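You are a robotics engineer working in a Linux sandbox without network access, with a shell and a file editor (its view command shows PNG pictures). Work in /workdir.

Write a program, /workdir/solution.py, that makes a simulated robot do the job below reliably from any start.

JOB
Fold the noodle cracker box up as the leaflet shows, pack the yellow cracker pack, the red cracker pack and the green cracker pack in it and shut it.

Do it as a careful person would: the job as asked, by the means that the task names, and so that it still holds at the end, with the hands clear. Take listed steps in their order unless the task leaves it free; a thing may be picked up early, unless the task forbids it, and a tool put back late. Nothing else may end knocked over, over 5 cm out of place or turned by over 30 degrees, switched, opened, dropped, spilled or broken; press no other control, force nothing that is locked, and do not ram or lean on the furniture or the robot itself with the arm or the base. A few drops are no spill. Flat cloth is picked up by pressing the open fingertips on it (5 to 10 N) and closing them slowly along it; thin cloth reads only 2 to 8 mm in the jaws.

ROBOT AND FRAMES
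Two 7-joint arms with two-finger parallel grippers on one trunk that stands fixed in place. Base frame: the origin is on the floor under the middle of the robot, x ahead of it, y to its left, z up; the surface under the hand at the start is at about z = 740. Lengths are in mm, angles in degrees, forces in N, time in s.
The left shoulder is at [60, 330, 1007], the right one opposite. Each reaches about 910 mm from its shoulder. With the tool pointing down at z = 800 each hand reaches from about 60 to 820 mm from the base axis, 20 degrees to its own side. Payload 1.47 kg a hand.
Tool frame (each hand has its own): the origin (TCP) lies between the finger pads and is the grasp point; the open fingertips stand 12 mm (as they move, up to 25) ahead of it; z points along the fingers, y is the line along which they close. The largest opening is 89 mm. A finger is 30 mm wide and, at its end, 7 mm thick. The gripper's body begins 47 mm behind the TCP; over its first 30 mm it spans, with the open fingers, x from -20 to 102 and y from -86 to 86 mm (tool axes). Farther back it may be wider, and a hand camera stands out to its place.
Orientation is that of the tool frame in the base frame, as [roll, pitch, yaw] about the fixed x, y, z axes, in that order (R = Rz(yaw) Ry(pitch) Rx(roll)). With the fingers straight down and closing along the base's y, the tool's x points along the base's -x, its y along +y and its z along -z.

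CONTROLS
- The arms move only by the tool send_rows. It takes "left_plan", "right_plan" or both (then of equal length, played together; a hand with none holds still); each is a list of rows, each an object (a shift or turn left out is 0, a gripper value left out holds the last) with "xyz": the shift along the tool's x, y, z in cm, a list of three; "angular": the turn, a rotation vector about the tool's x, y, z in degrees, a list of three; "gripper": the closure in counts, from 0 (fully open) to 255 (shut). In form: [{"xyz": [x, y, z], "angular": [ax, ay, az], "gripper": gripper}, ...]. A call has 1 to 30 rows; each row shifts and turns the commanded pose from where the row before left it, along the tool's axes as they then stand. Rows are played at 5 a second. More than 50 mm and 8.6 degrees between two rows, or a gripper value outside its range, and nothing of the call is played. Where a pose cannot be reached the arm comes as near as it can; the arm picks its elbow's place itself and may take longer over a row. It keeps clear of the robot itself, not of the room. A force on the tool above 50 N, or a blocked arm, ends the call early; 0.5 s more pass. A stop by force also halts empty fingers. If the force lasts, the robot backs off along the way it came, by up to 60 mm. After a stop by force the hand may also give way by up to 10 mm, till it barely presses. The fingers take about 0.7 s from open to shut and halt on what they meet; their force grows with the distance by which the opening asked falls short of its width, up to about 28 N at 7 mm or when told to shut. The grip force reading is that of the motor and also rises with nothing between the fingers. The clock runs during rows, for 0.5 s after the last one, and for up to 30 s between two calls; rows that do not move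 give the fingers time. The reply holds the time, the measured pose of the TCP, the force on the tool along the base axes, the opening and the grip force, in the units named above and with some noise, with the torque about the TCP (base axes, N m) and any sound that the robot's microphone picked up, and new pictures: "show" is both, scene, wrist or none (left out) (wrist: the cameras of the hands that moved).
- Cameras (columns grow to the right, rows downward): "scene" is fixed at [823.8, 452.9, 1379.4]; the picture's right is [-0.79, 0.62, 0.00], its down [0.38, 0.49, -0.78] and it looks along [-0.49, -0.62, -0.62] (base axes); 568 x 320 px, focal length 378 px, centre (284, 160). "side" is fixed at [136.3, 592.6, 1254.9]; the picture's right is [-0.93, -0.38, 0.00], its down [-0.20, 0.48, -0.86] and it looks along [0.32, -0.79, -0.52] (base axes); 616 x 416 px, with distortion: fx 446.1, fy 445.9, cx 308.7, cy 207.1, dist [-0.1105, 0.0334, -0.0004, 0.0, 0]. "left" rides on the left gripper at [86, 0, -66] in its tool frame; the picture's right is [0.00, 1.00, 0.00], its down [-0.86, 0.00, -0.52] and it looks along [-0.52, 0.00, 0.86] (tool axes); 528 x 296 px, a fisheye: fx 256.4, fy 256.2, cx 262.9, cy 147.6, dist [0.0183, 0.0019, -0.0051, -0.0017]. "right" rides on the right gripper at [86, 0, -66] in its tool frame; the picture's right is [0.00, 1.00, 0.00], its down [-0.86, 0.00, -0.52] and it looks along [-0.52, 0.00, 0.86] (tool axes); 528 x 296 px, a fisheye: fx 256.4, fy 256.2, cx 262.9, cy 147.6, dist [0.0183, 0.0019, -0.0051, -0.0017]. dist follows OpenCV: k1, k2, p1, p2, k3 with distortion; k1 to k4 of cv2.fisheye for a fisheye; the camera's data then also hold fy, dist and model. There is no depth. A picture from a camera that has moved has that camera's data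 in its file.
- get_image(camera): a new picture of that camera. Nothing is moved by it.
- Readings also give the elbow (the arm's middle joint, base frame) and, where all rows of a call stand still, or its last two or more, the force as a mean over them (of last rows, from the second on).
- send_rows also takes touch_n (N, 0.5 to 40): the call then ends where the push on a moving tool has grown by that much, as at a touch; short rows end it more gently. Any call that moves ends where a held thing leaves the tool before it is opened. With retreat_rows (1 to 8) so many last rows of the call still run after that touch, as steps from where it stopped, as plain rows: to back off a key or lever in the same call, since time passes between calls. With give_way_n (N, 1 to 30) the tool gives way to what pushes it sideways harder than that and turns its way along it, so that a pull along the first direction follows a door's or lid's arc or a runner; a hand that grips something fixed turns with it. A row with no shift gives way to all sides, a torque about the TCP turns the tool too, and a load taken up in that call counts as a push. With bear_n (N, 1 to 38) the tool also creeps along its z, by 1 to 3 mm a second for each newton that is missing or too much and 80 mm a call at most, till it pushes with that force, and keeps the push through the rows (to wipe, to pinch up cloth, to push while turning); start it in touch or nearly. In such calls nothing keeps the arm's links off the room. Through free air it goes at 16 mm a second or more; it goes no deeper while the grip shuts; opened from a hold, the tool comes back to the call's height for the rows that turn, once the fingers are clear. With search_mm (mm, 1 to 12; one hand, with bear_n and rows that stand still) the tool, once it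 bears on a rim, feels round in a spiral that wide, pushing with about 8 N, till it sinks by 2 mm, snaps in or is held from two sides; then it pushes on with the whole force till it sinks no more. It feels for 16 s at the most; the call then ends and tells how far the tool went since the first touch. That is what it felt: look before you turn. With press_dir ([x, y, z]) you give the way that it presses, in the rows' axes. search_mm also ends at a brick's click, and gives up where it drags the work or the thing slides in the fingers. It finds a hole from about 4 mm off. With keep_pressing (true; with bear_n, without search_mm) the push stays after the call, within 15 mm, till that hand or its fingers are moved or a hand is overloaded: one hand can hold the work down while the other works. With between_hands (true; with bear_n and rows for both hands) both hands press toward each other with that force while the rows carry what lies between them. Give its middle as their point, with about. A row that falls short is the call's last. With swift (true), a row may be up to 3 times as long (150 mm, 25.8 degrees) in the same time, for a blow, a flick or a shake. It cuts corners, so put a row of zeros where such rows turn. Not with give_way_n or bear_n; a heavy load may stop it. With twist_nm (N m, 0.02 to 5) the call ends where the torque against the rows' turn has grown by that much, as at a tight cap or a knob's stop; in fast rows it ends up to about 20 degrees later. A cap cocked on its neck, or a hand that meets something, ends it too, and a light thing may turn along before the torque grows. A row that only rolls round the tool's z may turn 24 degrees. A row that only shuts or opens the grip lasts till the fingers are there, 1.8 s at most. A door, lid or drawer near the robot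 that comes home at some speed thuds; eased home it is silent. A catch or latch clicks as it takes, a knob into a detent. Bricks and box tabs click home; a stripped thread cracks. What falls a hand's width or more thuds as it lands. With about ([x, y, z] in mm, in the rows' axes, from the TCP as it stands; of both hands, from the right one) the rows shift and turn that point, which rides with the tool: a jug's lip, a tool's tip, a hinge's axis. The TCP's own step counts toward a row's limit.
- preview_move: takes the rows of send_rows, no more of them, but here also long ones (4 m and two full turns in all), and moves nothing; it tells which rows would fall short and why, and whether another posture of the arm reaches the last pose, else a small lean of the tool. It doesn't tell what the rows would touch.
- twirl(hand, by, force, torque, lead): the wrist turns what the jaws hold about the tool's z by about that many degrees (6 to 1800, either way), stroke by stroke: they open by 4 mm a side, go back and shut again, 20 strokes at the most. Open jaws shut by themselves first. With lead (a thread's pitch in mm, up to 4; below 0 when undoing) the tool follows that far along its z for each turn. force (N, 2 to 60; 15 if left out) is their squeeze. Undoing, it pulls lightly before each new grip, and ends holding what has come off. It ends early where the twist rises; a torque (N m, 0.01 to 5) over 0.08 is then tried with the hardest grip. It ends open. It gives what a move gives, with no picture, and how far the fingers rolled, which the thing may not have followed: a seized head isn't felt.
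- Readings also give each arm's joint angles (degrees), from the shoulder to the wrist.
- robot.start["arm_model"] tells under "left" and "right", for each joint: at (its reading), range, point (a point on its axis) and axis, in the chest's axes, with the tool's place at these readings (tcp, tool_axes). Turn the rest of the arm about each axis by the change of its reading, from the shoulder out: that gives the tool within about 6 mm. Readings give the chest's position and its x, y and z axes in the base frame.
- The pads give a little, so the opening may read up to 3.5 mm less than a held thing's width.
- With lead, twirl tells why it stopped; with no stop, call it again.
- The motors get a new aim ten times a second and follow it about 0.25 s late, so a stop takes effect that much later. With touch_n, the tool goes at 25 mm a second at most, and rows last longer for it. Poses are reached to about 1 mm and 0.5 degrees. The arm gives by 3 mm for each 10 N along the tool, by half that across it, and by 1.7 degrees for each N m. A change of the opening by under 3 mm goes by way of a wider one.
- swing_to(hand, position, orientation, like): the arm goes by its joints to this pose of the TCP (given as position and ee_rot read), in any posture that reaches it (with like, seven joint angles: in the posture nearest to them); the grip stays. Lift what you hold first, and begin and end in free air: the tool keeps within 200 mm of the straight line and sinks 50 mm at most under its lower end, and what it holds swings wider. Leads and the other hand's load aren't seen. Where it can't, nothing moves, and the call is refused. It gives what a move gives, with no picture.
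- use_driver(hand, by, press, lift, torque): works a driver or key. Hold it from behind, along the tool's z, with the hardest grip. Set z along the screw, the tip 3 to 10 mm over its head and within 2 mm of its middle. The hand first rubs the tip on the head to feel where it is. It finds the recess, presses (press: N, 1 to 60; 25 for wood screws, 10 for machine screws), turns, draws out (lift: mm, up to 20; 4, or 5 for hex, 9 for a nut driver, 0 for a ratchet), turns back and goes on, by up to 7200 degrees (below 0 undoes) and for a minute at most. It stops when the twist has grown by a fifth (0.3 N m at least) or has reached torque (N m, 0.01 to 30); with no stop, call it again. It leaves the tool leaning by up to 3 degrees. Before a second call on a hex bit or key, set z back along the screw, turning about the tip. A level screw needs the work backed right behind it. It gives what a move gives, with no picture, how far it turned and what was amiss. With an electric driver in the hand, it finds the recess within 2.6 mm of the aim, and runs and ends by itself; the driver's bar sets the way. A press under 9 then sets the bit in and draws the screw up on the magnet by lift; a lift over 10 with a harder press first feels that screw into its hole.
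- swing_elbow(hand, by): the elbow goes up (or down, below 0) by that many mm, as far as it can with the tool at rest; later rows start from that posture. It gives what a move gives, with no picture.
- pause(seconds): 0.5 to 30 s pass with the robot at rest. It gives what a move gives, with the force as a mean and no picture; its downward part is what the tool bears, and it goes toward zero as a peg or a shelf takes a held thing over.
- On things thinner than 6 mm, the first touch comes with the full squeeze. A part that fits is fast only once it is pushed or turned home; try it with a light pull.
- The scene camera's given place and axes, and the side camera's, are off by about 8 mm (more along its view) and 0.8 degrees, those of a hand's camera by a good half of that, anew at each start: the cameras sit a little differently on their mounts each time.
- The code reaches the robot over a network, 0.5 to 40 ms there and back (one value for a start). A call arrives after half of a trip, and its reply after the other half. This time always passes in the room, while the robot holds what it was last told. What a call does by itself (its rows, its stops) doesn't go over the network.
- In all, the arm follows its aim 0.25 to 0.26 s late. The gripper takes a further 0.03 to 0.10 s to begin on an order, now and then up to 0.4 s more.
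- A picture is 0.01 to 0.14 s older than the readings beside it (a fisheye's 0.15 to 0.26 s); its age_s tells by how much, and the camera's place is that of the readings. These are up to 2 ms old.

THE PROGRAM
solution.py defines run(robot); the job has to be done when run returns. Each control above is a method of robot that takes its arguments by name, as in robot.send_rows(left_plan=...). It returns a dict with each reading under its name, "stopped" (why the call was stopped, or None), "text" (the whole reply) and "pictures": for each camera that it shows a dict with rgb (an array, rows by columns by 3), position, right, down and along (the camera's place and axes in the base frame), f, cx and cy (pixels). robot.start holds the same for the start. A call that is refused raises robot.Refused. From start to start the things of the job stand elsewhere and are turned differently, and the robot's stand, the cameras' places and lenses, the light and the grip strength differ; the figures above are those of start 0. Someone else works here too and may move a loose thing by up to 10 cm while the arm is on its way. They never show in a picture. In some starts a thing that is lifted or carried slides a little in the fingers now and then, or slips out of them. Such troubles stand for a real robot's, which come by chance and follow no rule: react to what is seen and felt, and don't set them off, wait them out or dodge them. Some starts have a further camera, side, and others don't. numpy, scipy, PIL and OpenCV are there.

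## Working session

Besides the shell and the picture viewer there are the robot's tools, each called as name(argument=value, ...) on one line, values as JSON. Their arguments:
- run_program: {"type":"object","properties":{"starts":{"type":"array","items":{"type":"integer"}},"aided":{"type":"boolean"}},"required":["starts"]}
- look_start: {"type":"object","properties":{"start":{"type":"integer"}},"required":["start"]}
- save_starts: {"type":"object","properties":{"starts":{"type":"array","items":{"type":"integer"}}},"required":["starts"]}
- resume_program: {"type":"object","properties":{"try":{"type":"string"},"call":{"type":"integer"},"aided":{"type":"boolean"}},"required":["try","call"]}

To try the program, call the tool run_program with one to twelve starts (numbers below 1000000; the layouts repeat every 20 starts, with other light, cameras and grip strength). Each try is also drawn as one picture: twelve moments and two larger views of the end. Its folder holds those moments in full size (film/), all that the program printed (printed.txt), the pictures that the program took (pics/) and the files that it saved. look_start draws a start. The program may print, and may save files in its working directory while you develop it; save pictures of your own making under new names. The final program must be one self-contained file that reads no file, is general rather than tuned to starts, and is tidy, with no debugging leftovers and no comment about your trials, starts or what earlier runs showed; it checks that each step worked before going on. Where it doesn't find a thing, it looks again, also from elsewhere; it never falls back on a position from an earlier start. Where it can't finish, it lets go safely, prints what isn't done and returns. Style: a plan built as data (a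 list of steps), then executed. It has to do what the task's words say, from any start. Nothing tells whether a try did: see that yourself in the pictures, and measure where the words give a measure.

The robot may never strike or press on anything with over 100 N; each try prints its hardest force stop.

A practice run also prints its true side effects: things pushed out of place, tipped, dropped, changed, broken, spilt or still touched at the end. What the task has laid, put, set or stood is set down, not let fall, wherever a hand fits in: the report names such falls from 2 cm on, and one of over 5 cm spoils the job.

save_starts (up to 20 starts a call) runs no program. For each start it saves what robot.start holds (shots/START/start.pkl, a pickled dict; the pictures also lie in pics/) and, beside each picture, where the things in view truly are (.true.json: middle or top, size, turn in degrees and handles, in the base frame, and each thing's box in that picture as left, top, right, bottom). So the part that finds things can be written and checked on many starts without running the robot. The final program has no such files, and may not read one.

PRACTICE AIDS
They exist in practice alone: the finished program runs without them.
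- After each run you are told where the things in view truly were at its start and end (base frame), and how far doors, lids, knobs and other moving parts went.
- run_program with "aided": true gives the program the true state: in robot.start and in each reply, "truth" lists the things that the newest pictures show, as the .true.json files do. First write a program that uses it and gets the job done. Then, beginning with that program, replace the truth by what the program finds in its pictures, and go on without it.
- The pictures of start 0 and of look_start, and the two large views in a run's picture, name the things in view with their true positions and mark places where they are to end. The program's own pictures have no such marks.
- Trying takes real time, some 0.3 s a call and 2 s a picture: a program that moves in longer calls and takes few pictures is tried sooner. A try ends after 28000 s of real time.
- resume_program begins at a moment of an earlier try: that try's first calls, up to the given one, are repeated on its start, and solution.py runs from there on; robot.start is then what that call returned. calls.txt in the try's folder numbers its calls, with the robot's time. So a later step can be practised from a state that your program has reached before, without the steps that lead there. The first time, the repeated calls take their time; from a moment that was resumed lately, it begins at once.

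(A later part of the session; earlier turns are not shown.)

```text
truly, parts that move: noodle cracker box left side turns from 90 (shut) to 0 (open) degrees: 0 at the start, 0 to 157.7 on the way, 89.2 at the end; noodle cracker box left front ear turns from 90 (shut) to 0 (open) degrees: -0 at the start, -68.2 to 165.7 on the way, 89.6 at the end; noodle cracker box left back ear turns from 90 (shut) to 0 (open) degrees: 0 at the start, -68.1 to 163.8 on the way, 90 at the end; noodle cracker box front wall turns from 90 (shut) to 0 (open) degrees: -0 at the start, -0.1 to 90.6 on the way, 89.7 at the end; noodle cracker box back wall turns from 90 (shut) to 0 (open) degrees: -0 at the start, -1.1 to 90.5 on the way, 90.5 at the end; noodle cracker box wall top turns from 90 (shut) to 0 (open) degrees: -0 at the start, -0.2 to 82.9 on the way, 73.2 at the end; noodle cracker box inner wall turns from 90 (shut) to 0 (open) degrees: -0 at the start, -0 to 138.5 on the way, 105.6 at the end; noodle cracker box right side turns from 90 (shut) to 0 (open) degrees: 0 at the start, 0 to 156.5 on the way, 89.2 at the end

start 46: the program ran to its end; ended at 730 s after 535 calls; force stops 0; side effects: none; picture: runs/055_start46/film.png
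truly, at the start (base frame, mm): noodle cracker box middle [472.0, -82.0, 741.0], turned 170.0 degrees; yellow cracker pack middle [319.0, 173.0, 750.0], turned 17.0 degrees; noodle cracker box inside top [471.0, -83.0, 743.0], turned 170.0 degrees; red cracker pack middle [379.0, 285.0, 750.0], turned -4.0 degrees; green cracker pack middle [598.0, 301.0, 750.0], turned -51.0 degrees; bamboo slat middle [405.0, 392.0, 756.0], turned 0.0 degrees; bamboo slat middle [405.0, 446.0, 756.0], turned 0.0 degrees; dowel cap middle [550.0, 430.0, 749.0], turned 90.0 degrees; bamboo slat middle [405.0, 500.0, 756.0], turned 0.0 degrees; dowel cap middle [550.0, 485.0, 749.0], turned 90.0 degrees; dowel cap middle [605.0, 430.0, 749.0], turned 90.0 degrees; noodle cracker box back wall middle [452.0, -191.0, 741.0], turned to -0.0 degrees (shut 90.0, open 0.0); bamboo slat middle [405.0, 554.0, 756.0], turned 0.0 degrees; noodle cracker box right side middle [348.0, -59.0, 741.0], turned to 0.0 degrees (shut 90.0, open 0.0); dowel cap middle [605.0, 485.0, 749.0], turned 90.0 degrees; noodle cracker box right back ear middle [329.0, -168.0, 741.0], turned to 0.0 degrees (shut 90.0, open 0.0)
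truly, at the end (base frame, mm): noodle cracker box middle [394.0, -51.0, 741.0], turned -176.0 degrees; yellow cracker pack middle [319.0, 173.0, 750.0], turned 17.0 degrees; noodle cracker box inside top [395.0, -53.0, 743.0], turned -176.0 degrees; red cracker pack middle [379.0, 285.0, 750.0], turned -4.0 degrees; green cracker pack middle [598.0, 301.0, 750.0], turned -51.0 degrees; noodle cracker box wall top middle [389.0, 32.0, 791.0], turned to 72.7 degrees (shut 90.0, open 0.0); noodle cracker box left front ear middle [461.0, 37.0, 765.0], turned to 89.6 degrees (shut 90.0, open 0.0); noodle cracker box inner wall middle [389.0, 28.0, 768.0], turned to 106.1 degrees (shut 90.0, open 0.0); noodle cracker box front wall middle [389.0, 35.0, 766.0], turned to 89.7 degrees (shut 90.0, open 0.0); noodle cracker box left side middle [496.0, -44.0, 766.0], turned to 90.2 degrees (shut 90.0, open 0.0); noodle cracker box right front ear middle [317.0, 27.0, 765.0], turned to 89.6 degrees (shut 90.0, open 0.0); noodle cracker box left back ear middle [474.0, -130.0, 765.0], turned to 87.0 degrees (shut 90.0, open 0.0); noodle cracker box right side middle [294.0, -58.0, 766.0], turned to 91.4 degrees (shut 90.0, open 0.0); noodle cracker box right back ear middle [326.0, -140.0, 765.0], turned to 87.9 degrees (shut 90.0, open 0.0); noodle cracker box back wall middle [402.0, -162.0, 741.0], turned to -0.0 degrees (shut 90.0, open 0.0); noodle cracker box right lid wing middle [301.0, -277.0, 756.0], turned to 50.1 degrees (shut 90.0, open 0.0)
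truly, parts that move: noodle cracker box back wall turns from 90 (shut) to 0 (open) degrees: -0 at the start, -0.9 to 0.9 on the way, -0 at the end; noodle cracker box right side turns from 90 (shut) to 0 (open) degrees: 0 at the start, 0 to 157.5 on the way, 91.4 at the end; noodle cracker box right back ear turns from 90 (shut) to 0 (open) degrees: 0 at the start, -68 to 164.8 on the way, 87.9 at the end; noodle cracker box front wall turns from 90 (shut) to 0 (open) degrees: -0 at the start, -0.1 to 90.7 on the way, 89.7 at the end; noodle cracker box left side turns from 90 (shut) to 0 (open) degrees: 0 at the start, -0.1 to 158.2 on the way, 90.2 at the end; noodle cracker box left back ear turns from 90 (shut) to 0 (open) degrees: 0 at the start, -69.9 to 166.5 on the way, 87 at the end; noodle cracker box wall top turns from 90 (shut) to 0 (open) degrees: -0 at the start, -0.2 to 84.1 on the way, 72.7 at the end; noodle cracker box right front ear turns from 90 (shut) to 0 (open) degrees: -0 at the start, -68.1 to 165.5 on the way, 89.6 at the end

start 49: the program ran to its end; ended at 950 s after 673 calls; force stops 0; side effects: none; picture: runs/055_start49/film.png
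truly, at the start (base frame, mm): noodle cracker box middle [413.0, -184.0, 741.0], turned 158.0 degrees; yellow cracker pack middle [324.0, 42.0, 750.0], turned 26.0 degrees; noodle cracker box inside top [412.0, -186.0, 743.0], turned 158.0 degrees; red cracker pack middle [296.0, 214.0, 750.0], turned -11.0 degrees; green cracker pack middle [497.0, 177.0, 750.0], turned 52.0 degrees; noodle cracker box left back ear middle [487.0, -334.0, 741.0], turned to 0.0 degrees (shut 90.0, open 0.0); noodle cracker box left side middle [529.0, -232.0, 741.0], turned to 0.0 degrees (shut 90.0, open 0.0); noodle cracker box back wall middle [371.0, -287.0, 741.0], turned to -0.0 degrees (shut 90.0, open 0.0); noodle cracker box left lid wing middle [437.0, -431.0, 741.0], turned to 0.0 degrees (shut 90.0, open 0.0); noodle cracker box lid middle [331.0, -385.0, 741.0], turned to 0.0 degrees (shut 90.0, open 0.0); box leaflet middle [721.0, -199.0, 873.0], turned -74.0 degrees; noodle cracker box left front ear middle [571.0, -128.0, 741.0], turned to -0.0 degrees (shut 90.0, open 0.0); noodle cracker box front wall middle [455.0, -82.0, 741.0], turned to -0.0 degrees (shut 90.0, open 0.0); noodle cracker box right back ear middle [255.0, -239.0, 741.0], turned to 0.0 degrees (shut 90.0, open 0.0); noodle cracker box right side middle [296.0, -137.0, 741.0], turned to 0.0 degrees (shut 90.0, open 0.0); noodle cracker box wall top middle [465.0, -56.0, 741.0], turned to -0.0 degrees (shut 90.0, open 0.0)
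truly, at the end (base frame, mm): noodle cracker box middle [390.0, 80.0, 741.0], turned -174.0 degrees; yellow cracker pack middle [325.0, 69.0, 753.0], turned 96.0 degrees; noodle cracker box inside top [390.0, 78.0, 743.0], turned -174.0 degrees; red cracker pack middle [454.0, 84.0, 753.0], turned -84.0 degrees; green cracker pack middle [389.0, 75.0, 753.0], turned 96.0 degrees; noodle cracker box lid flap middle [413.0, -138.0, 895.0], turned to 98.4 degrees (shut 90.0, open 0.0); noodle cracker box lid middle [409.0, -102.0, 823.0], turned to 25.7 degrees (shut 90.0, open 0.0); noodle cracker box right lid wing middle [301.0, -104.0, 836.0], turned to 56.9 degrees (shut 90.0, open 0.0); noodle cracker box left lid wing middle [516.0, -82.0, 835.0], turned to 52.8 degrees (shut 90.0, open 0.0); noodle cracker box back wall middle [401.0, -28.0, 751.0], turned to 23.9 degrees (shut 90.0, open 0.0); noodle cracker box right back ear middle [324.0, -12.0, 766.0], turned to 87.3 degrees (shut 90.0, open 0.0); noodle cracker box left back ear middle [474.0, 3.0, 766.0], turned to 86.3 degrees (shut 90.0, open 0.0); noodle cracker box wall top middle [382.0, 163.0, 790.0], turned to 76.3 degrees (shut 90.0, open 0.0); noodle cracker box inner wall middle [382.0, 159.0, 768.0], turned to 102.6 degrees (shut 90.0, open 0.0); noodle cracker box front wall middle [381.0, 166.0, 766.0], turned to 89.6 degrees (shut 90.0, open 0.0); noodle cracker box left front ear middle [454.0, 170.0, 766.0], turned to 89.8 degrees (shut 90.0, open 0.0)
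truly, parts that move: noodle cracker box left back ear turns from 90 (shut) to 0 (open) degrees: 0 at the start, -55.7 to 164.4 on the way, 86.3 at the end; noodle cracker box left side turns from 90 (shut) to 0 (open) degrees: 0 at the start, 0 to 154.1 on the way, 88.5 at the end; noodle cracker box back wall turns from 90 (shut) to 0 (open) degrees: -0 at the start, -1.8 to 57.1 on the way, 23.9 at the end; noodle cracker box left lid wing turns from 90 (shut) to 0 (open) degrees: 0 at the start, 0 to 104.3 on the way, 52.8 at the end; noodle cracker box lid turns from 90 (shut) to 0 (open) degrees: 0 at the start, -0.4 to 52 on the way, 25.7 at the end; noodle cracker box left front ear turns from 90 (shut) to 0 (open) degrees: -0 at the start, -55.8 to 165.8 on the way, 89.8 at the end; noodle cracker box front wall turns from 90 (shut) to 0 (open) degrees: -0 at the start, -0.1 to 90.7 on the way, 89.6 at the end; noodle cracker box right back ear turns from 90 (shut) to 0 (open) degrees: 0 at the start, -67.2 to 165.2 on the way, 87.3 at the end

start 51: the program ran to its end; ended at 976 s after 699 calls; force stops 1, the hardest at 50 N; side effects: none; picture: runs/055_start51/film.png
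truly, at the start (base frame, mm): noodle cracker box middle [437.0, -174.0, 741.0], turned 170.0 degrees; yellow cracker pack middle [398.0, 75.0, 750.0], turned -178.0 degrees; noodle cracker box inside top [436.0, -176.0, 743.0], turned 170.0 degrees; red cracker pack middle [385.0, 222.0, 750.0], turned 165.0 degrees; green cracker pack middle [568.0, 142.0, 750.0], turned 18.0 degrees; bamboo slat middle [405.0, 292.0, 756.0], turned 0.0 degrees; bamboo slat middle [405.0, 346.0, 756.0], turned 0.0 degrees; noodle cracker box back wall middle [418.0, -283.0, 741.0], turned to -0.0 degrees (shut 90.0, open 0.0); dowel cap middle [550.0, 330.0, 749.0], turned 90.0 degrees; noodle cracker box right side middle [313.0, -152.0, 741.0], turned to 0.0 degrees (shut 90.0, open 0.0); noodle cracker box inner wall middle [465.0, -11.0, 741.0], turned to -0.0 degrees (shut 90.0, open 0.0); noodle cracker box front wall middle [456.0, -65.0, 741.0], turned to -0.0 degrees (shut 90.0, open 0.0); noodle cracker box left side middle [561.0, -196.0, 741.0], turned to 0.0 degrees (shut 90.0, open 0.0); noodle cracker box right back ear middle [294.0, -261.0, 741.0], turned to 0.0 degrees (shut 90.0, open 0.0); bamboo slat middle [405.0, 400.0, 756.0], turned 0.0 degrees; noodle cracker box wall top middle [461.0, -38.0, 741.0], turned to -0.0 degrees (shut 90.0, open 0.0)
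truly, at the end (base frame, mm): noodle cracker box middle [373.0, 70.0, 741.0], turned -174.0 degrees; yellow cracker pack middle [300.0, 60.0, 753.0], turned -84.0 degrees; noodle cracker box inside top [373.0, 68.0, 743.0], turned -174.0 degrees; red cracker pack middle [427.0, 73.0, 753.0], turned 96.0 degrees; green cracker pack middle [372.0, 62.0, 753.0], turned 96.0 degrees; noodle cracker box lid flap middle [366.0, 139.0, 809.0], turned to 100.5 degrees (shut 90.0, open 0.0); noodle cracker box lid middle [374.0, 60.0, 809.0], turned to 79.3 degrees (shut 90.0, open 0.0); noodle cracker box wall top middle [365.0, 153.0, 790.0], turned to 74.7 degrees (shut 90.0, open 0.0); noodle cracker box front wall middle [365.0, 156.0, 766.0], turned to 89.6 degrees (shut 90.0, open 0.0); noodle cracker box inner wall middle [365.0, 149.0, 768.0], turned to 104.2 degrees (shut 90.0, open 0.0); noodle cracker box right lid wing middle [276.0, 57.0, 792.0], turned to 87.9 degrees (shut 90.0, open 0.0); noodle cracker box right front ear middle [293.0, 145.0, 765.0], turned to 89.6 degrees (shut 90.0, open 0.0); noodle cracker box left front ear middle [437.0, 160.0, 766.0], turned to 89.6 degrees (shut 90.0, open 0.0); noodle cracker box right side middle [272.0, 60.0, 766.0], turned to 90.1 degrees (shut 90.0, open 0.0); noodle cracker box left lid wing middle [471.0, 77.0, 792.0], turned to 87.6 degrees (shut 90.0, open 0.0); bamboo slat middle [405.0, 292.0, 756.0], turned 0.0 degrees
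truly, parts that move: noodle cracker box back wall turns from 90 (shut) to 0 (open) degrees: -0 at the start, -0.8 to 86.7 on the way, 86.7 at the end; noodle cracker box right side turns from 90 (shut) to 0 (open) degrees: 0 at the start, 0 to 157.8 on the way, 90.1 at the end; noodle cracker box inner wall turns from 90 (shut) to 0 (open) degrees: -0 at the start, -0 to 139.8 on the way, 104.2 at the end; noodle cracker box front wall turns from 90 (shut) to 0 (open) degrees: -0 at the start, -0.1 to 90.7 on the way, 89.6 at the end; noodle cracker box left side turns from 90 (shut) to 0 (open) degrees: 0 at the start, -0.1 to 152.9 on the way, 89.7 at the end; noodle cracker box right back ear turns from 90 (shut) to 0 (open) degrees: 0 at the start, -68.8 to 164.6 on the way, 89.4 at the end; noodle cracker box wall top turns from 90 (shut) to 0 (open) degrees: -0 at the start, -0.3 to 84.5 on the way, 74.7 at the end; noodle cracker box left back ear turns from 90 (shut) to 0 (open) degrees: 0 at the start, -51.5 to 166.4 on the way, 89.3 at the end

start 52: the program ran to its end; ended at 771 s after 564 calls; force stops 0; side effects: none; picture: runs/055_start52/film.png
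truly, at the start (base frame, mm): noodle cracker box middle [395.0, -134.0, 741.0], turned 177.0 degrees; yellow cracker pack middle [407.0, 103.0, 750.0], turned -6.0 degrees; noodle cracker box inside top [394.0, -135.0, 743.0], turned 177.0 degrees; red cracker pack middle [406.0, 223.0, 750.0], turned 162.0 degrees; green cracker pack middle [589.0, 224.0, 750.0], turned 23.0 degrees; noodle cracker box left side middle [520.0, -141.0, 741.0], turned to 0.0 degrees (shut 90.0, open 0.0); noodle cracker box front wall middle [401.0, -23.0, 741.0], turned to -0.0 degrees (shut 90.0, open 0.0); bamboo slat middle [405.0, 342.0, 756.0], turned 0.0 degrees; noodle cracker box left front ear middle [527.0, -29.0, 741.0], turned to -0.0 degrees (shut 90.0, open 0.0); noodle cracker box wall top middle [403.0, 4.0, 741.0], turned to -0.0 degrees (shut 90.0, open 0.0); noodle cracker box back wall middle [388.0, -244.0, 741.0], turned to -0.0 degrees (shut 90.0, open 0.0); noodle cracker box left back ear middle [513.0, -251.0, 741.0], turned to 0.0 degrees (shut 90.0, open 0.0); noodle cracker box inner wall middle [405.0, 31.0, 741.0], turned to -0.0 degrees (shut 90.0, open 0.0); bamboo slat middle [405.0, 396.0, 756.0], turned 0.0 degrees; noodle cracker box right side middle [269.0, -126.0, 741.0], turned to 0.0 degrees (shut 90.0, open 0.0); noodle cracker box right front ear middle [276.0, -14.0, 741.0], turned to -0.0 degrees (shut 90.0, open 0.0)
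truly, at the end (base frame, mm): noodle cracker box middle [399.0, -68.0, 741.0], turned -173.0 degrees; yellow cracker pack middle [498.0, 128.0, 750.0], turned -9.0 degrees; noodle cracker box inside top [399.0, -70.0, 743.0], turned -173.0 degrees; red cracker pack middle [406.0, 223.0, 750.0], turned 162.0 degrees; green cracker pack middle [589.0, 224.0, 750.0], turned 23.0 degrees; noodle cracker box wall top middle [389.0, 15.0, 791.0], turned to 71.4 degrees (shut 90.0, open 0.0); noodle cracker box left front ear middle [461.0, 23.0, 766.0], turned to 89.6 degrees (shut 90.0, open 0.0); noodle cracker box inner wall middle [389.0, 11.0, 768.0], turned to 107.3 degrees (shut 90.0, open 0.0); noodle cracker box front wall middle [389.0, 18.0, 766.0], turned to 89.8 degrees (shut 90.0, open 0.0); noodle cracker box left side middle [500.0, -56.0, 766.0], turned to 88.8 degrees (shut 90.0, open 0.0); noodle cracker box right front ear middle [317.0, 7.0, 766.0], turned to 89.6 degrees (shut 90.0, open 0.0); noodle cracker box left back ear middle [483.0, -144.0, 766.0], turned to 86.2 degrees (shut 90.0, open 0.0); noodle cracker box right side middle [297.0, -80.0, 766.0], turned to 88.8 degrees (shut 90.0, open 0.0); noodle cracker box right back ear middle [334.0, -160.0, 766.0], turned to 88.6 degrees (shut 90.0, open 0.0); noodle cracker box back wall middle [411.0, -178.0, 741.0], turned to 0.0 degrees (shut 90.0, open 0.0); noodle cracker box right lid wing middle [315.0, -298.0, 756.0], turned to 49.6 degrees (shut 90.0, open 0.0)
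truly, parts that move: noodle cracker box left side turns from 90 (shut) to 0 (open) degrees: 0 at the start, 0 to 157.8 on the way, 88.8 at the end; noodle cracker box front wall turns from 90 (shut) to 0 (open) degrees: -0 at the start, -0.1 to 90.7 on the way, 89.8 at the end; noodle cracker box left front ear turns from 90 (shut) to 0 (open) degrees: -0 at the start, -68.3 to 165.6 on the way, 89.6 at the end; noodle cracker box wall top turns from 90 (shut) to 0 (open) degrees: -0 at the start, -0.3 to 83.6 on the way, 71.4 at the end; noodle cracker box back wall turns from 90 (shut) to 0 (open) degrees: -0 at the start, -1.1 to 1.1 on the way, 0 at the end; noodle cracker box left back ear turns from 90 (shut) to 0 (open) degrees: 0 at the start, -68.3 to 164.4 on the way, 86.2 at the end; noodle cracker box inner wall turns from 90 (shut) to 0 (open) degrees: -0 at the start, -0 to 137.9 on the way, 107.3 at the end; noodle cracker box right side turns from 90 (shut) to 0 (open) degrees: 0 at the start, -0.1 to 157.7 on the way, 88.8 at the end

start 54: the program ran to its end; ended at 1065 s after 779 calls; force stops 1, the hardest at 50 N; side effects: none; picture: runs/055_start54/film.png
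truly, at the start (base frame, mm): noodle cracker box middle [487.0, -130.0, 741.0], turned 171.0 degrees; yellow cracker pack middle [330.0, 119.0, 750.0], turned -5.0 degrees; noodle cracker box inside top [486.0, -132.0, 743.0], turned 171.0 degrees; red cracker pack middle [374.0, 245.0, 750.0], turned 128.0 degrees; green cracker pack middle [598.0, 181.0, 750.0], turned -95.0 degrees; bamboo slat middle [405.0, 342.0, 756.0], turned 0.0 degrees; bamboo slat middle [405.0, 396.0, 756.0], turned 0.0 degrees; dowel cap middle [550.0, 380.0, 749.0], turned 90.0 degrees; bamboo slat middle [405.0, 450.0, 756.0], turned 0.0 degrees; noodle cracker box right side middle [362.0, -112.0, 741.0], turned to 0.0 degrees (shut 90.0, open 0.0); dowel cap middle [550.0, 435.0, 749.0], turned 90.0 degrees; noodle cracker box back wall middle [470.0, -240.0, 741.0], turned to -0.0 degrees (shut 90.0, open 0.0); dowel cap middle [605.0, 380.0, 749.0], turned 90.0 degrees; noodle cracker box right back ear middle [346.0, -221.0, 741.0], turned to 0.0 degrees (shut 90.0, open 0.0); bamboo slat middle [405.0, 504.0, 756.0], turned 0.0 degrees; dowel cap middle [605.0, 435.0, 749.0], turned 90.0 degrees
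truly, at the end (base frame, mm): noodle cracker box middle [372.0, 58.0, 741.0], turned -175.0 degrees; yellow cracker pack middle [306.0, 51.0, 753.0], turned 95.0 degrees; noodle cracker box inside top [372.0, 57.0, 743.0], turned -175.0 degrees; red cracker pack middle [434.0, 57.0, 753.0], turned 95.0 degrees; green cracker pack middle [374.0, 54.0, 753.0], turned -85.0 degrees; noodle cracker box wall top middle [365.0, 142.0, 790.0], turned to 81.7 degrees (shut 90.0, open 0.0); noodle cracker box right lid wing middle [275.0, 49.0, 772.0], turned to 87.9 degrees (shut 90.0, open 0.0); noodle cracker box lid flap middle [366.0, 132.0, 771.0], turned to 98.8 degrees (shut 90.0, open 0.0); noodle cracker box front wall middle [365.0, 145.0, 766.0], turned to 89.5 degrees (shut 90.0, open 0.0); noodle cracker box inner wall middle [365.0, 138.0, 767.0], turned to 97.4 degrees (shut 90.0, open 0.0); noodle cracker box right side middle [271.0, 50.0, 766.0], turned to 90.3 degrees (shut 90.0, open 0.0); noodle cracker box lid middle [372.0, 54.0, 790.0], turned to 89.3 degrees (shut 90.0, open 0.0); noodle cracker box left front ear middle [437.0, 147.0, 766.0], turned to 89.6 degrees (shut 90.0, open 0.0); noodle cracker box right front ear middle [293.0, 136.0, 765.0], turned to 89.6 degrees (shut 90.0, open 0.0); noodle cracker box right back ear middle [305.0, -31.0, 765.0], turned to 89.7 degrees (shut 90.0, open 0.0); noodle cracker box back wall middle [379.0, -28.0, 766.0], turned to 90.2 degrees (shut 90.0, open 0.0)
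truly, parts that move: noodle cracker box right side turns from 90 (shut) to 0 (open) degrees: 0 at the start, -0.1 to 157.9 on the way, 90.3 at the end; noodle cracker box back wall turns from 90 (shut) to 0 (open) degrees: -0 at the start, -0.6 to 90.5 on the way, 90.2 at the end; noodle cracker box right back ear turns from 90 (shut) to 0 (open) degrees: 0 at the start, -69.1 to 166 on the way, 89.7 at the end; noodle cracker box front wall turns from 90 (shut) to 0 (open) degrees: -0 at the start, -0.1 to 90.7 on the way, 89.5 at the end; noodle cracker box right front ear turns from 90 (shut) to 0 (open) degrees: -0 at the start, -69.1 to 164.9 on the way, 89.6 at the end; noodle cracker box left side turns from 90 (shut) to 0 (open) degrees: 0 at the start, 0 to 158.6 on the way, 89.1 at the end; noodle cracker box wall top turns from 90 (shut) to 0 (open) degrees: -0 at the start, -0.6 to 83.8 on the way, 81.7 at the end; noodle cracker box lid turns from 90 (shut) to 0 (open) degrees: 0 at the start, -0.7 to 89.4 on the way, 89.3 at the end

start 55: the program ran to its end; ended at 1036 s after 741 calls; force stops 0; side effects: none; picture: runs/055_start55/film.png
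truly, at the start (base frame, mm): noodle cracker box middle [499.0, -191.0, 741.0], turned 173.0 degrees; yellow cracker pack middle [431.0, 118.0, 750.0], turned 27.0 degrees; noodle cracker box inside top [498.0, -192.0, 743.0], turned 173.0 degrees; red cracker pack middle [444.0, 223.0, 750.0], turned 10.0 degrees; green cracker pack middle [588.0, 81.0, 750.0], turned -61.0 degrees; noodle cracker box right side middle [374.0, -176.0, 741.0], turned to 0.0 degrees (shut 90.0, open 0.0); noodle cracker box right back ear middle [361.0, -286.0, 741.0], turned to 0.0 degrees (shut 90.0, open 0.0); noodle cracker box back wall middle [486.0, -301.0, 741.0], turned to -0.0 degrees (shut 90.0, open 0.0); noodle cracker box right front ear middle [387.0, -65.0, 741.0], turned to -0.0 degrees (shut 90.0, open 0.0); noodle cracker box front wall middle [511.0, -81.0, 741.0], turned to -0.0 degrees (shut 90.0, open 0.0); bamboo slat middle [405.0, 292.0, 756.0], turned 0.0 degrees; noodle cracker box wall top middle [515.0, -53.0, 741.0], turned to -0.0 degrees (shut 90.0, open 0.0); noodle cracker box inner wall middle [518.0, -27.0, 741.0], turned to -0.0 degrees (shut 90.0, open 0.0); noodle cracker box right lid wing middle [358.0, -395.0, 741.0], turned to 0.0 degrees (shut 90.0, open 0.0); noodle cracker box left side middle [623.0, -205.0, 741.0], turned to 0.0 degrees (shut 90.0, open 0.0); bamboo slat middle [405.0, 346.0, 756.0], turned 0.0 degrees
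truly, at the end (base frame, mm): noodle cracker box middle [374.0, 62.0, 741.0], turned -174.0 degrees; yellow cracker pack middle [302.0, 49.0, 753.0], turned 96.0 degrees; noodle cracker box inside top [374.0, 60.0, 743.0], turned -174.0 degrees; red cracker pack middle [445.0, 68.0, 753.0], turned 96.0 degrees; green cracker pack middle [373.0, 57.0, 753.0], turned -84.0 degrees; noodle cracker box lid flap middle [366.0, 135.0, 809.0], turned to 99.2 degrees (shut 90.0, open 0.0); noodle cracker box lid middle [374.0, 55.0, 809.0], turned to 75.7 degrees (shut 90.0, open 0.0); noodle cracker box wall top middle [365.0, 145.0, 791.0], turned to 73.6 degrees (shut 90.0, open 0.0); noodle cracker box right lid wing middle [277.0, 53.0, 792.0], turned to 88.5 degrees (shut 90.0, open 0.0); noodle cracker box front wall middle [365.0, 148.0, 766.0], turned to 89.7 degrees (shut 90.0, open 0.0); noodle cracker box inner wall middle [366.0, 141.0, 768.0], turned to 105.2 degrees (shut 90.0, open 0.0); noodle cracker box right front ear middle [294.0, 138.0, 765.0], turned to 89.6 degrees (shut 90.0, open 0.0); noodle cracker box left front ear middle [437.0, 152.0, 766.0], turned to 89.6 degrees (shut 90.0, open 0.0); noodle cracker box right side middle [273.0, 52.0, 766.0], turned to 90.6 degrees (shut 90.0, open 0.0); noodle cracker box left lid wing middle [471.0, 72.0, 792.0], turned to 87.8 degrees (shut 90.0, open 0.0); bamboo slat middle [405.0, 292.0, 756.0], turned 0.0 degrees
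truly, parts that move: noodle cracker box right side turns from 90 (shut) to 0 (open) degrees: 0 at the start, 0 to 157.6 on the way, 90.6 at the end; noodle cracker box right back ear turns from 90 (shut) to 0 (open) degrees: 0 at the start, -67.9 to 165.5 on the way, 89.9 at the end; noodle cracker box back wall turns from 90 (shut) to 0 (open) degrees: -0 at the start, -1.3 to 90.5 on the way, 90.4 at the end; noodle cracker box right front ear turns from 90 (shut) to 0 (open) degrees: -0 at the start, -68 to 164.6 on the way, 89.6 at the end; noodle cracker box front wall turns from 90 (shut) to 0 (open) degrees: -0 at the start, -0.1 to 90.7 on the way, 89.7 at the end; noodle cracker box wall top turns from 90 (shut) to 0 (open) degrees: -0 at the start, -0.5 to 84.7 on the way, 73.6 at the end; noodle cracker box inner wall turns from 90 (shut) to 0 (open) degrees: -0 at the start, -0 to 137.7 on the way, 105.2 at the end; noodle cracker box right lid wing turns from 90 (shut) to 0 (open) degrees: 0 at the start, 0 to 98.9 on the way, 88.5 at the end

start 57: the program ran to its end; ended at 913 s after 648 calls; force stops 0; side effects: none; picture: runs/055_start57/film.png
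truly, at the start (base frame, mm): noodle cracker box middle [403.0, -192.0, 741.0], turned -166.0 degrees; yellow cracker pack middle [418.0, 78.0, 750.0], turned 178.0 degrees; noodle cracker box inside top [403.0, -193.0, 743.0], turned -166.0 degrees; red cracker pack middle [353.0, 172.0, 750.0], turned -6.0 degrees; green cracker pack middle [571.0, 149.0, 750.0], turned 103.0 degrees; bamboo slat middle [405.0, 292.0, 756.0], turned 0.0 degrees; noodle cracker box left side middle [525.0, -162.0, 741.0], turned to 0.0 degrees (shut 90.0, open 0.0); noodle cracker box front wall middle [376.0, -84.0, 741.0], turned to -0.0 degrees (shut 90.0, open 0.0); bamboo slat middle [405.0, 346.0, 756.0], turned 0.0 degrees; noodle cracker box inner wall middle [364.0, -31.0, 741.0], turned to -0.0 degrees (shut 90.0, open 0.0); noodle cracker box back wall middle [429.0, -299.0, 741.0], turned to -0.0 degrees (shut 90.0, open 0.0); noodle cracker box wall top middle [370.0, -57.0, 741.0], turned to -0.0 degrees (shut 90.0, open 0.0); noodle cracker box left front ear middle [498.0, -53.0, 741.0], turned to -0.0 degrees (shut 90.0, open 0.0); dowel cap middle [550.0, 330.0, 749.0], turned 90.0 degrees; noodle cracker box left back ear middle [551.0, -269.0, 741.0], turned to 0.0 degrees (shut 90.0, open 0.0); noodle cracker box right side middle [281.0, -221.0, 741.0], turned to 0.0 degrees (shut 90.0, open 0.0)
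truly, at the end (base frame, mm): noodle cracker box middle [377.0, 67.0, 741.0], turned -174.0 degrees; yellow cracker pack middle [312.0, 52.0, 753.0], turned -84.0 degrees; noodle cracker box inside top [377.0, 66.0, 743.0], turned -174.0 degrees; red cracker pack middle [443.0, 70.0, 753.0], turned 95.0 degrees; green cracker pack middle [378.0, 66.0, 753.0], turned 95.0 degrees; noodle cracker box wall top middle [368.0, 151.0, 790.0], turned to 81.7 degrees (shut 90.0, open 0.0); noodle cracker box right lid wing middle [280.0, 55.0, 773.0], turned to 87.6 degrees (shut 90.0, open 0.0); noodle cracker box lid flap middle [369.0, 139.0, 774.0], turned to 98.7 degrees (shut 90.0, open 0.0); noodle cracker box front wall middle [368.0, 154.0, 766.0], turned to 89.5 degrees (shut 90.0, open 0.0); noodle cracker box inner wall middle [369.0, 147.0, 767.0], turned to 97.4 degrees (shut 90.0, open 0.0); noodle cracker box right side middle [275.0, 57.0, 766.0], turned to 89.3 degrees (shut 90.0, open 0.0); noodle cracker box lid middle [377.0, 61.0, 791.0], turned to 90.9 degrees (shut 90.0, open 0.0); noodle cracker box right front ear middle [296.0, 143.0, 766.0], turned to 89.6 degrees (shut 90.0, open 0.0); noodle cracker box left front ear middle [440.0, 158.0, 765.0], turned to 89.6 degrees (shut 90.0, open 0.0); noodle cracker box right back ear middle [310.0, -23.0, 766.0], turned to 89.4 degrees (shut 90.0, open 0.0); bamboo slat middle [405.0, 292.0, 756.0], turned 0.0 degrees
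truly, parts that move: noodle cracker box left side turns from 90 (shut) to 0 (open) degrees: 0 at the start, 0 to 157.8 on the way, 90.1 at the end; noodle cracker box front wall turns from 90 (shut) to 0 (open) degrees: -0 at the start, -0.1 to 90.7 on the way, 89.5 at the end; noodle cracker box inner wall turns from 90 (shut) to 0 (open) degrees: -0 at the start, -0 to 141 on the way, 97.4 at the end; noodle cracker box back wall turns from 90 (shut) to 0 (open) degrees: -0 at the start, -1.5 to 88 on the way, 87.8 at the end; noodle cracker box wall top turns from 90 (shut) to 0 (open) degrees: -0 at the start, -0.9 to 84.5 on the way, 81.7 at the end; noodle cracker box left front ear turns from 90 (shut) to 0 (open) degrees: -0 at the start, -68.5 to 167 on the way, 89.6 at the end; noodle cracker box left back ear turns from 90 (shut) to 0 (open) degrees: 0 at the start, -68.5 to 164.9 on the way, 89.5 at the end; noodle cracker box right side turns from 90 (shut) to 0 (open) degrees: 0 at the start, 0 to 157.7 on the way, 89.3 at the end

start 22: the program ran to its end; ended at 747 s after 526 calls; force stops 0; side effects: none; picture: runs/055_start22/film.png
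truly, at the start (base frame, mm): noodle cracker box middle [431.0, -72.0, 741.0], turned -174.0 degrees; yellow cracker pack middle [332.0, 180.0, 750.0], turned -6.0 degrees; noodle cracker box inside top [431.0, -73.0, 743.0], turned -174.0 degrees; red cracker pack middle [356.0, 298.0, 750.0], turned -158.0 degrees; green cracker pack middle [537.0, 257.0, 750.0], turned 62.0 degrees; box leaflet middle [712.0, -77.0, 873.0], turned -93.0 degrees; bamboo slat middle [405.0, 392.0, 756.0], turned 0.0 degrees; noodle cracker box left side middle [556.0, -58.0, 741.0], turned to 0.0 degrees (shut 90.0, open 0.0); noodle cracker box left back ear middle [567.0, -168.0, 741.0], turned to 0.0 degrees (shut 90.0, open 0.0); bamboo slat middle [405.0, 446.0, 756.0], turned 0.0 degrees; noodle cracker box back wall middle [443.0, -182.0, 741.0], turned to -0.0 degrees (shut 90.0, open 0.0); dowel cap middle [550.0, 430.0, 749.0], turned 90.0 degrees; bamboo slat middle [405.0, 500.0, 756.0], turned 0.0 degrees; dowel cap middle [550.0, 485.0, 749.0], turned 90.0 degrees; dowel cap middle [605.0, 430.0, 749.0], turned 90.0 degrees; noodle cracker box left front ear middle [543.0, 54.0, 741.0], turned to -0.0 degrees (shut 90.0, open 0.0)
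truly, at the end (base frame, mm): noodle cracker box middle [400.0, -59.0, 742.0], turned -173.0 degrees; yellow cracker pack middle [332.0, 180.0, 750.0], turned -6.0 degrees; noodle cracker box inside top [400.0, -60.0, 743.0], turned -173.0 degrees; red cracker pack middle [356.0, 298.0, 750.0], turned -158.0 degrees; green cracker pack middle [537.0, 257.0, 750.0], turned 62.0 degrees; noodle cracker box wall top middle [389.0, 24.0, 791.0], turned to 71.3 degrees (shut 90.0, open 0.0); noodle cracker box left front ear middle [461.0, 33.0, 765.0], turned to 89.6 degrees (shut 90.0, open 0.0); noodle cracker box inner wall middle [390.0, 21.0, 768.0], turned to 107.4 degrees (shut 90.0, open 0.0); noodle cracker box front wall middle [389.0, 27.0, 766.0], turned to 89.8 degrees (shut 90.0, open 0.0); noodle cracker box left side middle [500.0, -46.0, 766.0], turned to 90.7 degrees (shut 90.0, open 0.0); noodle cracker box right front ear middle [318.0, 15.0, 765.0], turned to 89.6 degrees (shut 90.0, open 0.0); noodle cracker box left back ear middle [484.0, -133.0, 765.0], turned to 87.0 degrees (shut 90.0, open 0.0); noodle cracker box right side middle [300.0, -71.0, 766.0], turned to 90.7 degrees (shut 90.0, open 0.0); noodle cracker box right back ear middle [337.0, -151.0, 765.0], turned to 88.9 degrees (shut 90.0, open 0.0); noodle cracker box back wall middle [414.0, -168.0, 742.0], turned to -0.0 degrees (shut 90.0, open 0.0); box leaflet middle [718.0, -75.0, 873.0], turned -92.0 degrees
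truly, parts that move: noodle cracker box left side turns from 90 (shut) to 0 (open) degrees: 0 at the start, -0.1 to 158.1 on the way, 90.7 at the end; noodle cracker box left back ear turns from 90 (shut) to 0 (open) degrees: 0 at the start, -69.5 to 165.3 on the way, 87 at the end; noodle cracker box back wall turns from 90 (shut) to 0 (open) degrees: -0 at the start, -1.1 to 0.7 on the way, -0 at the end; noodle cracker box left front ear turns from 90 (shut) to 0 (open) degrees: -0 at the start, -69.5 to 165.2 on the way, 89.6 at the end; noodle cracker box front wall turns from 90 (shut) to 0 (open) degrees: -0 at the start, -0.1 to 90.7 on the way, 89.8 at the end; noodle cracker box left lid wing turns from 90 (shut) to 0 (open) degrees: 0 at the start, 0 to 105.5 on the way, 53.6 at the end; noodle cracker box lid turns from 90 (shut) to 0 (open) degrees: 0 at the start, -0.4 to 0.3 on the way, 0 at the end; noodle cracker box wall top turns from 90 (shut) to 0 (open) degrees: -0 at the start, -0.4 to 84.5 on the way, 71.3 at the end

start 113: the program ran to its end; ended at 748 s after 542 calls; force stops 0; side effects: none; picture: runs/055_start113/film.png
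truly, at the start (base frame, mm): noodle cracker box middle [404.0, -216.0, 741.0], turned -158.0 degrees; yellow cracker pack middle [351.0, 81.0, 750.0], turned 90.0 degrees; noodle cracker box inside top [404.0, -217.0, 743.0], turned -158.0 degrees; red cracker pack middle [474.0, 85.0, 750.0], turned -102.0 degrees; green cracker pack middle [282.0, 88.0, 750.0], turned -91.0 degrees; bamboo slat middle [405.0, 192.0, 756.0], turned 0.0 degrees; bamboo slat middle [405.0, 246.0, 756.0], turned 0.0 degrees; dowel cap middle [550.0, 230.0, 749.0], turned 90.0 degrees; noodle cracker box left front ear middle [477.0, -64.0, 741.0], turned to -0.0 degrees (shut 90.0, open 0.0); bamboo slat middle [405.0, 300.0, 756.0], turned 0.0 degrees; dowel cap middle [605.0, 230.0, 749.0], turned 90.0 degrees; dowel cap middle [550.0, 285.0, 749.0], turned 90.0 degrees; noodle cracker box inner wall middle [341.0, -63.0, 741.0], turned to -0.0 degrees (shut 90.0, open 0.0); noodle cracker box wall top middle [351.0, -88.0, 741.0], turned to -0.0 degrees (shut 90.0, open 0.0); dowel cap middle [605.0, 285.0, 749.0], turned 90.0 degrees; noodle cracker box front wall middle [362.0, -113.0, 741.0], turned to -0.0 degrees (shut 90.0, open 0.0)
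truly, at the end (base frame, mm): noodle cracker box middle [392.0, -217.0, 742.0], turned -176.0 degrees; yellow cracker pack middle [351.0, 81.0, 750.0], turned 90.0 degrees; noodle cracker box inside top [392.0, -219.0, 743.0], turned -176.0 degrees; red cracker pack middle [474.0, 85.0, 750.0], turned -102.0 degrees; green cracker pack middle [282.0, 88.0, 750.0], turned -91.0 degrees; noodle cracker box right back ear middle [283.0, -331.0, 766.0], turned to -34.9 degrees (shut 90.0, open 0.0); noodle cracker box inner wall middle [382.0, -71.0, 765.0], turned to 77.1 degrees (shut 90.0, open 0.0); noodle cracker box left front ear middle [464.0, -113.0, 768.0], turned to 57.5 degrees (shut 90.0, open 0.0); noodle cracker box wall top middle [382.0, -80.0, 741.0], turned to 0.0 degrees (shut 90.0, open 0.0); noodle cracker box right side middle [291.0, -224.0, 766.0], turned to 91.0 degrees (shut 90.0, open 0.0); noodle cracker box back wall middle [400.0, -328.0, 741.0], turned to 0.0 degrees (shut 90.0, open 0.0); noodle cracker box front wall middle [384.0, -107.0, 742.0], turned to -0.0 degrees (shut 90.0, open 0.0); noodle cracker box right front ear middle [314.0, -139.0, 765.0], turned to 88.8 degrees (shut 90.0, open 0.0); noodle cracker box right lid wing middle [292.0, -444.0, 742.0], turned to 0.5 degrees (shut 90.0, open 0.0); noodle cracker box lid middle [407.0, -433.0, 741.0], turned to 0.0 degrees (shut 90.0, open 0.0); noodle cracker box left side middle [495.0, -210.0, 766.0], turned to 85.0 degrees (shut 90.0, open 0.0)
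truly, parts that move: noodle cracker box left front ear turns from 90 (shut) to 0 (open) degrees: -0 at the start, -71.9 to 94 on the way, 57.5 at the end; noodle cracker box inner wall turns from 90 (shut) to 0 (open) degrees: -0 at the start, -0 to 139.4 on the way, 77.1 at the end; noodle cracker box wall top turns from 90 (shut) to 0 (open) degrees: -0 at the start, -0.4 to 14.6 on the way, 0 at the end; noodle cracker box front wall turns from 90 (shut) to 0 (open) degrees: -0 at the start, -0.1 to 6.2 on the way, -0 at the end; noodle cracker box back wall turns from 90 (shut) to 0 (open) degrees: -0 at the start, -2.2 to 0.6 on the way, 0 at the end; noodle cracker box right side turns from 90 (shut) to 0 (open) degrees: 0 at the start, -0.4 to 156.8 on the way, 91 at the end; noodle cracker box right back ear turns from 90 (shut) to 0 (open) degrees: 0 at the start, -65.7 to 0 on the way, -34.9 at the end; noodle cracker box left side turns from 90 (shut) to 0 (open) degrees: 0 at the start, 0 to 158.8 on the way, 85 at the end
```

```bash
cd /workdir; for s in 40 43 44 46 49 51 52 54 55 57 22 113; do echo "== $s"; grep '^!!' runs/055_start$s/log.txt | grep -v 'Not done' | cut -c1-170 | uniq -c; grep -c BAD runs/055_start$s/log.txt; done
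```

```text
== 40
      1 !! The box is packed and shut.
0
== 43
      1 !! Could not pack the red pack: stopped in row 8 (left hand): the held thing left the tool; the commanded pose is now the measured one.
      1 !! The box is packed and shut.
0
== 44
      1 !! Could not shut the lid with its wings and flap inside: the lid stands at 61 degrees only.
      1 !! Could not shut the lid with its wings and flap inside: the lid stands at 56 degrees only.
      1 !! Could not shut the lid with its wings and flap inside: the lid stands at 57 degrees only.
      1 !! Could not shut the lid with its wings and flap inside: stopped in row 4 (left hand): the force on the tool passed its limit at 50 N (the readings are from after the st
13
== 46
      1 !! Could not raise the back wall and the lid: stopped in row 1 (right hand): the arm was blocked (forearm on something outside); the commanded pose is now the measured on
      1 !! Could not raise the back wall and the lid: stopped in row 2 (right hand): the arm was blocked; the commanded pose is now the measured one.
      2 !! Could not raise the back wall and the lid: the box is not to be seen.
10
== 49
      1 !! Could not shut the lid with its wings and flap inside: the lid stands at 28 degrees only.
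      3 !! Could not shut the lid with its wings and flap inside: the box is not to be seen.
13
== 51
      1 !! Could not shut the lid with its wings and flap inside: something keeps the lid from shutting.
      1 !! Could not shut the lid with its wings and flap inside: a pose is out of reach.
      1 !! Could not shut the lid with its wings and flap inside: stopped in row 4 (right hand): the force on the tool passed its limit at 50 N (the readings are from after the s
      1 !! Could not shut the lid with its wings and flap inside: a pose is out of reach.
0
== 52
      1 !! Could not raise the back wall and the lid: stopped in row 1 (right hand): the arm was blocked; the commanded pose is now the measured one.
      3 !! Could not raise the back wall and the lid: the box is not to be seen.
15
== 54
      1 !! Could not turn in the far front ear: stopped in row 4 (right hand): the force on the tool passed its limit at 50 N (the readings are from after the stop); the commande
      1 !! Could not raise the back wall and the lid: a pose is out of reach.
      1 !! The box is packed and shut.
0
== 55
      1 !! Could not crease the inner wall: the panel slipped off the finger.
      1 !! Could not shut the lid with its wings and flap inside: something keeps the lid from shutting.
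      3 !! Could not shut the lid with its wings and flap inside: a pose is out of reach.
0
== 57
      1 !! The box is packed and shut.
1
== 22
      1 !! Could not raise the back wall and the lid: stopped in row 1 (right hand): the arm was blocked (forearm on something outside); the commanded pose is now the measured on
      3 !! Could not raise the back wall and the lid: the box is not to be seen.
15
== 113
      2 !! Could not raise the front wall: the front wall stands at 10 degrees only.
      4 !! Could not fold the inner wall over the ears and lock its tabs: the tabs are not in their slots.
12
```

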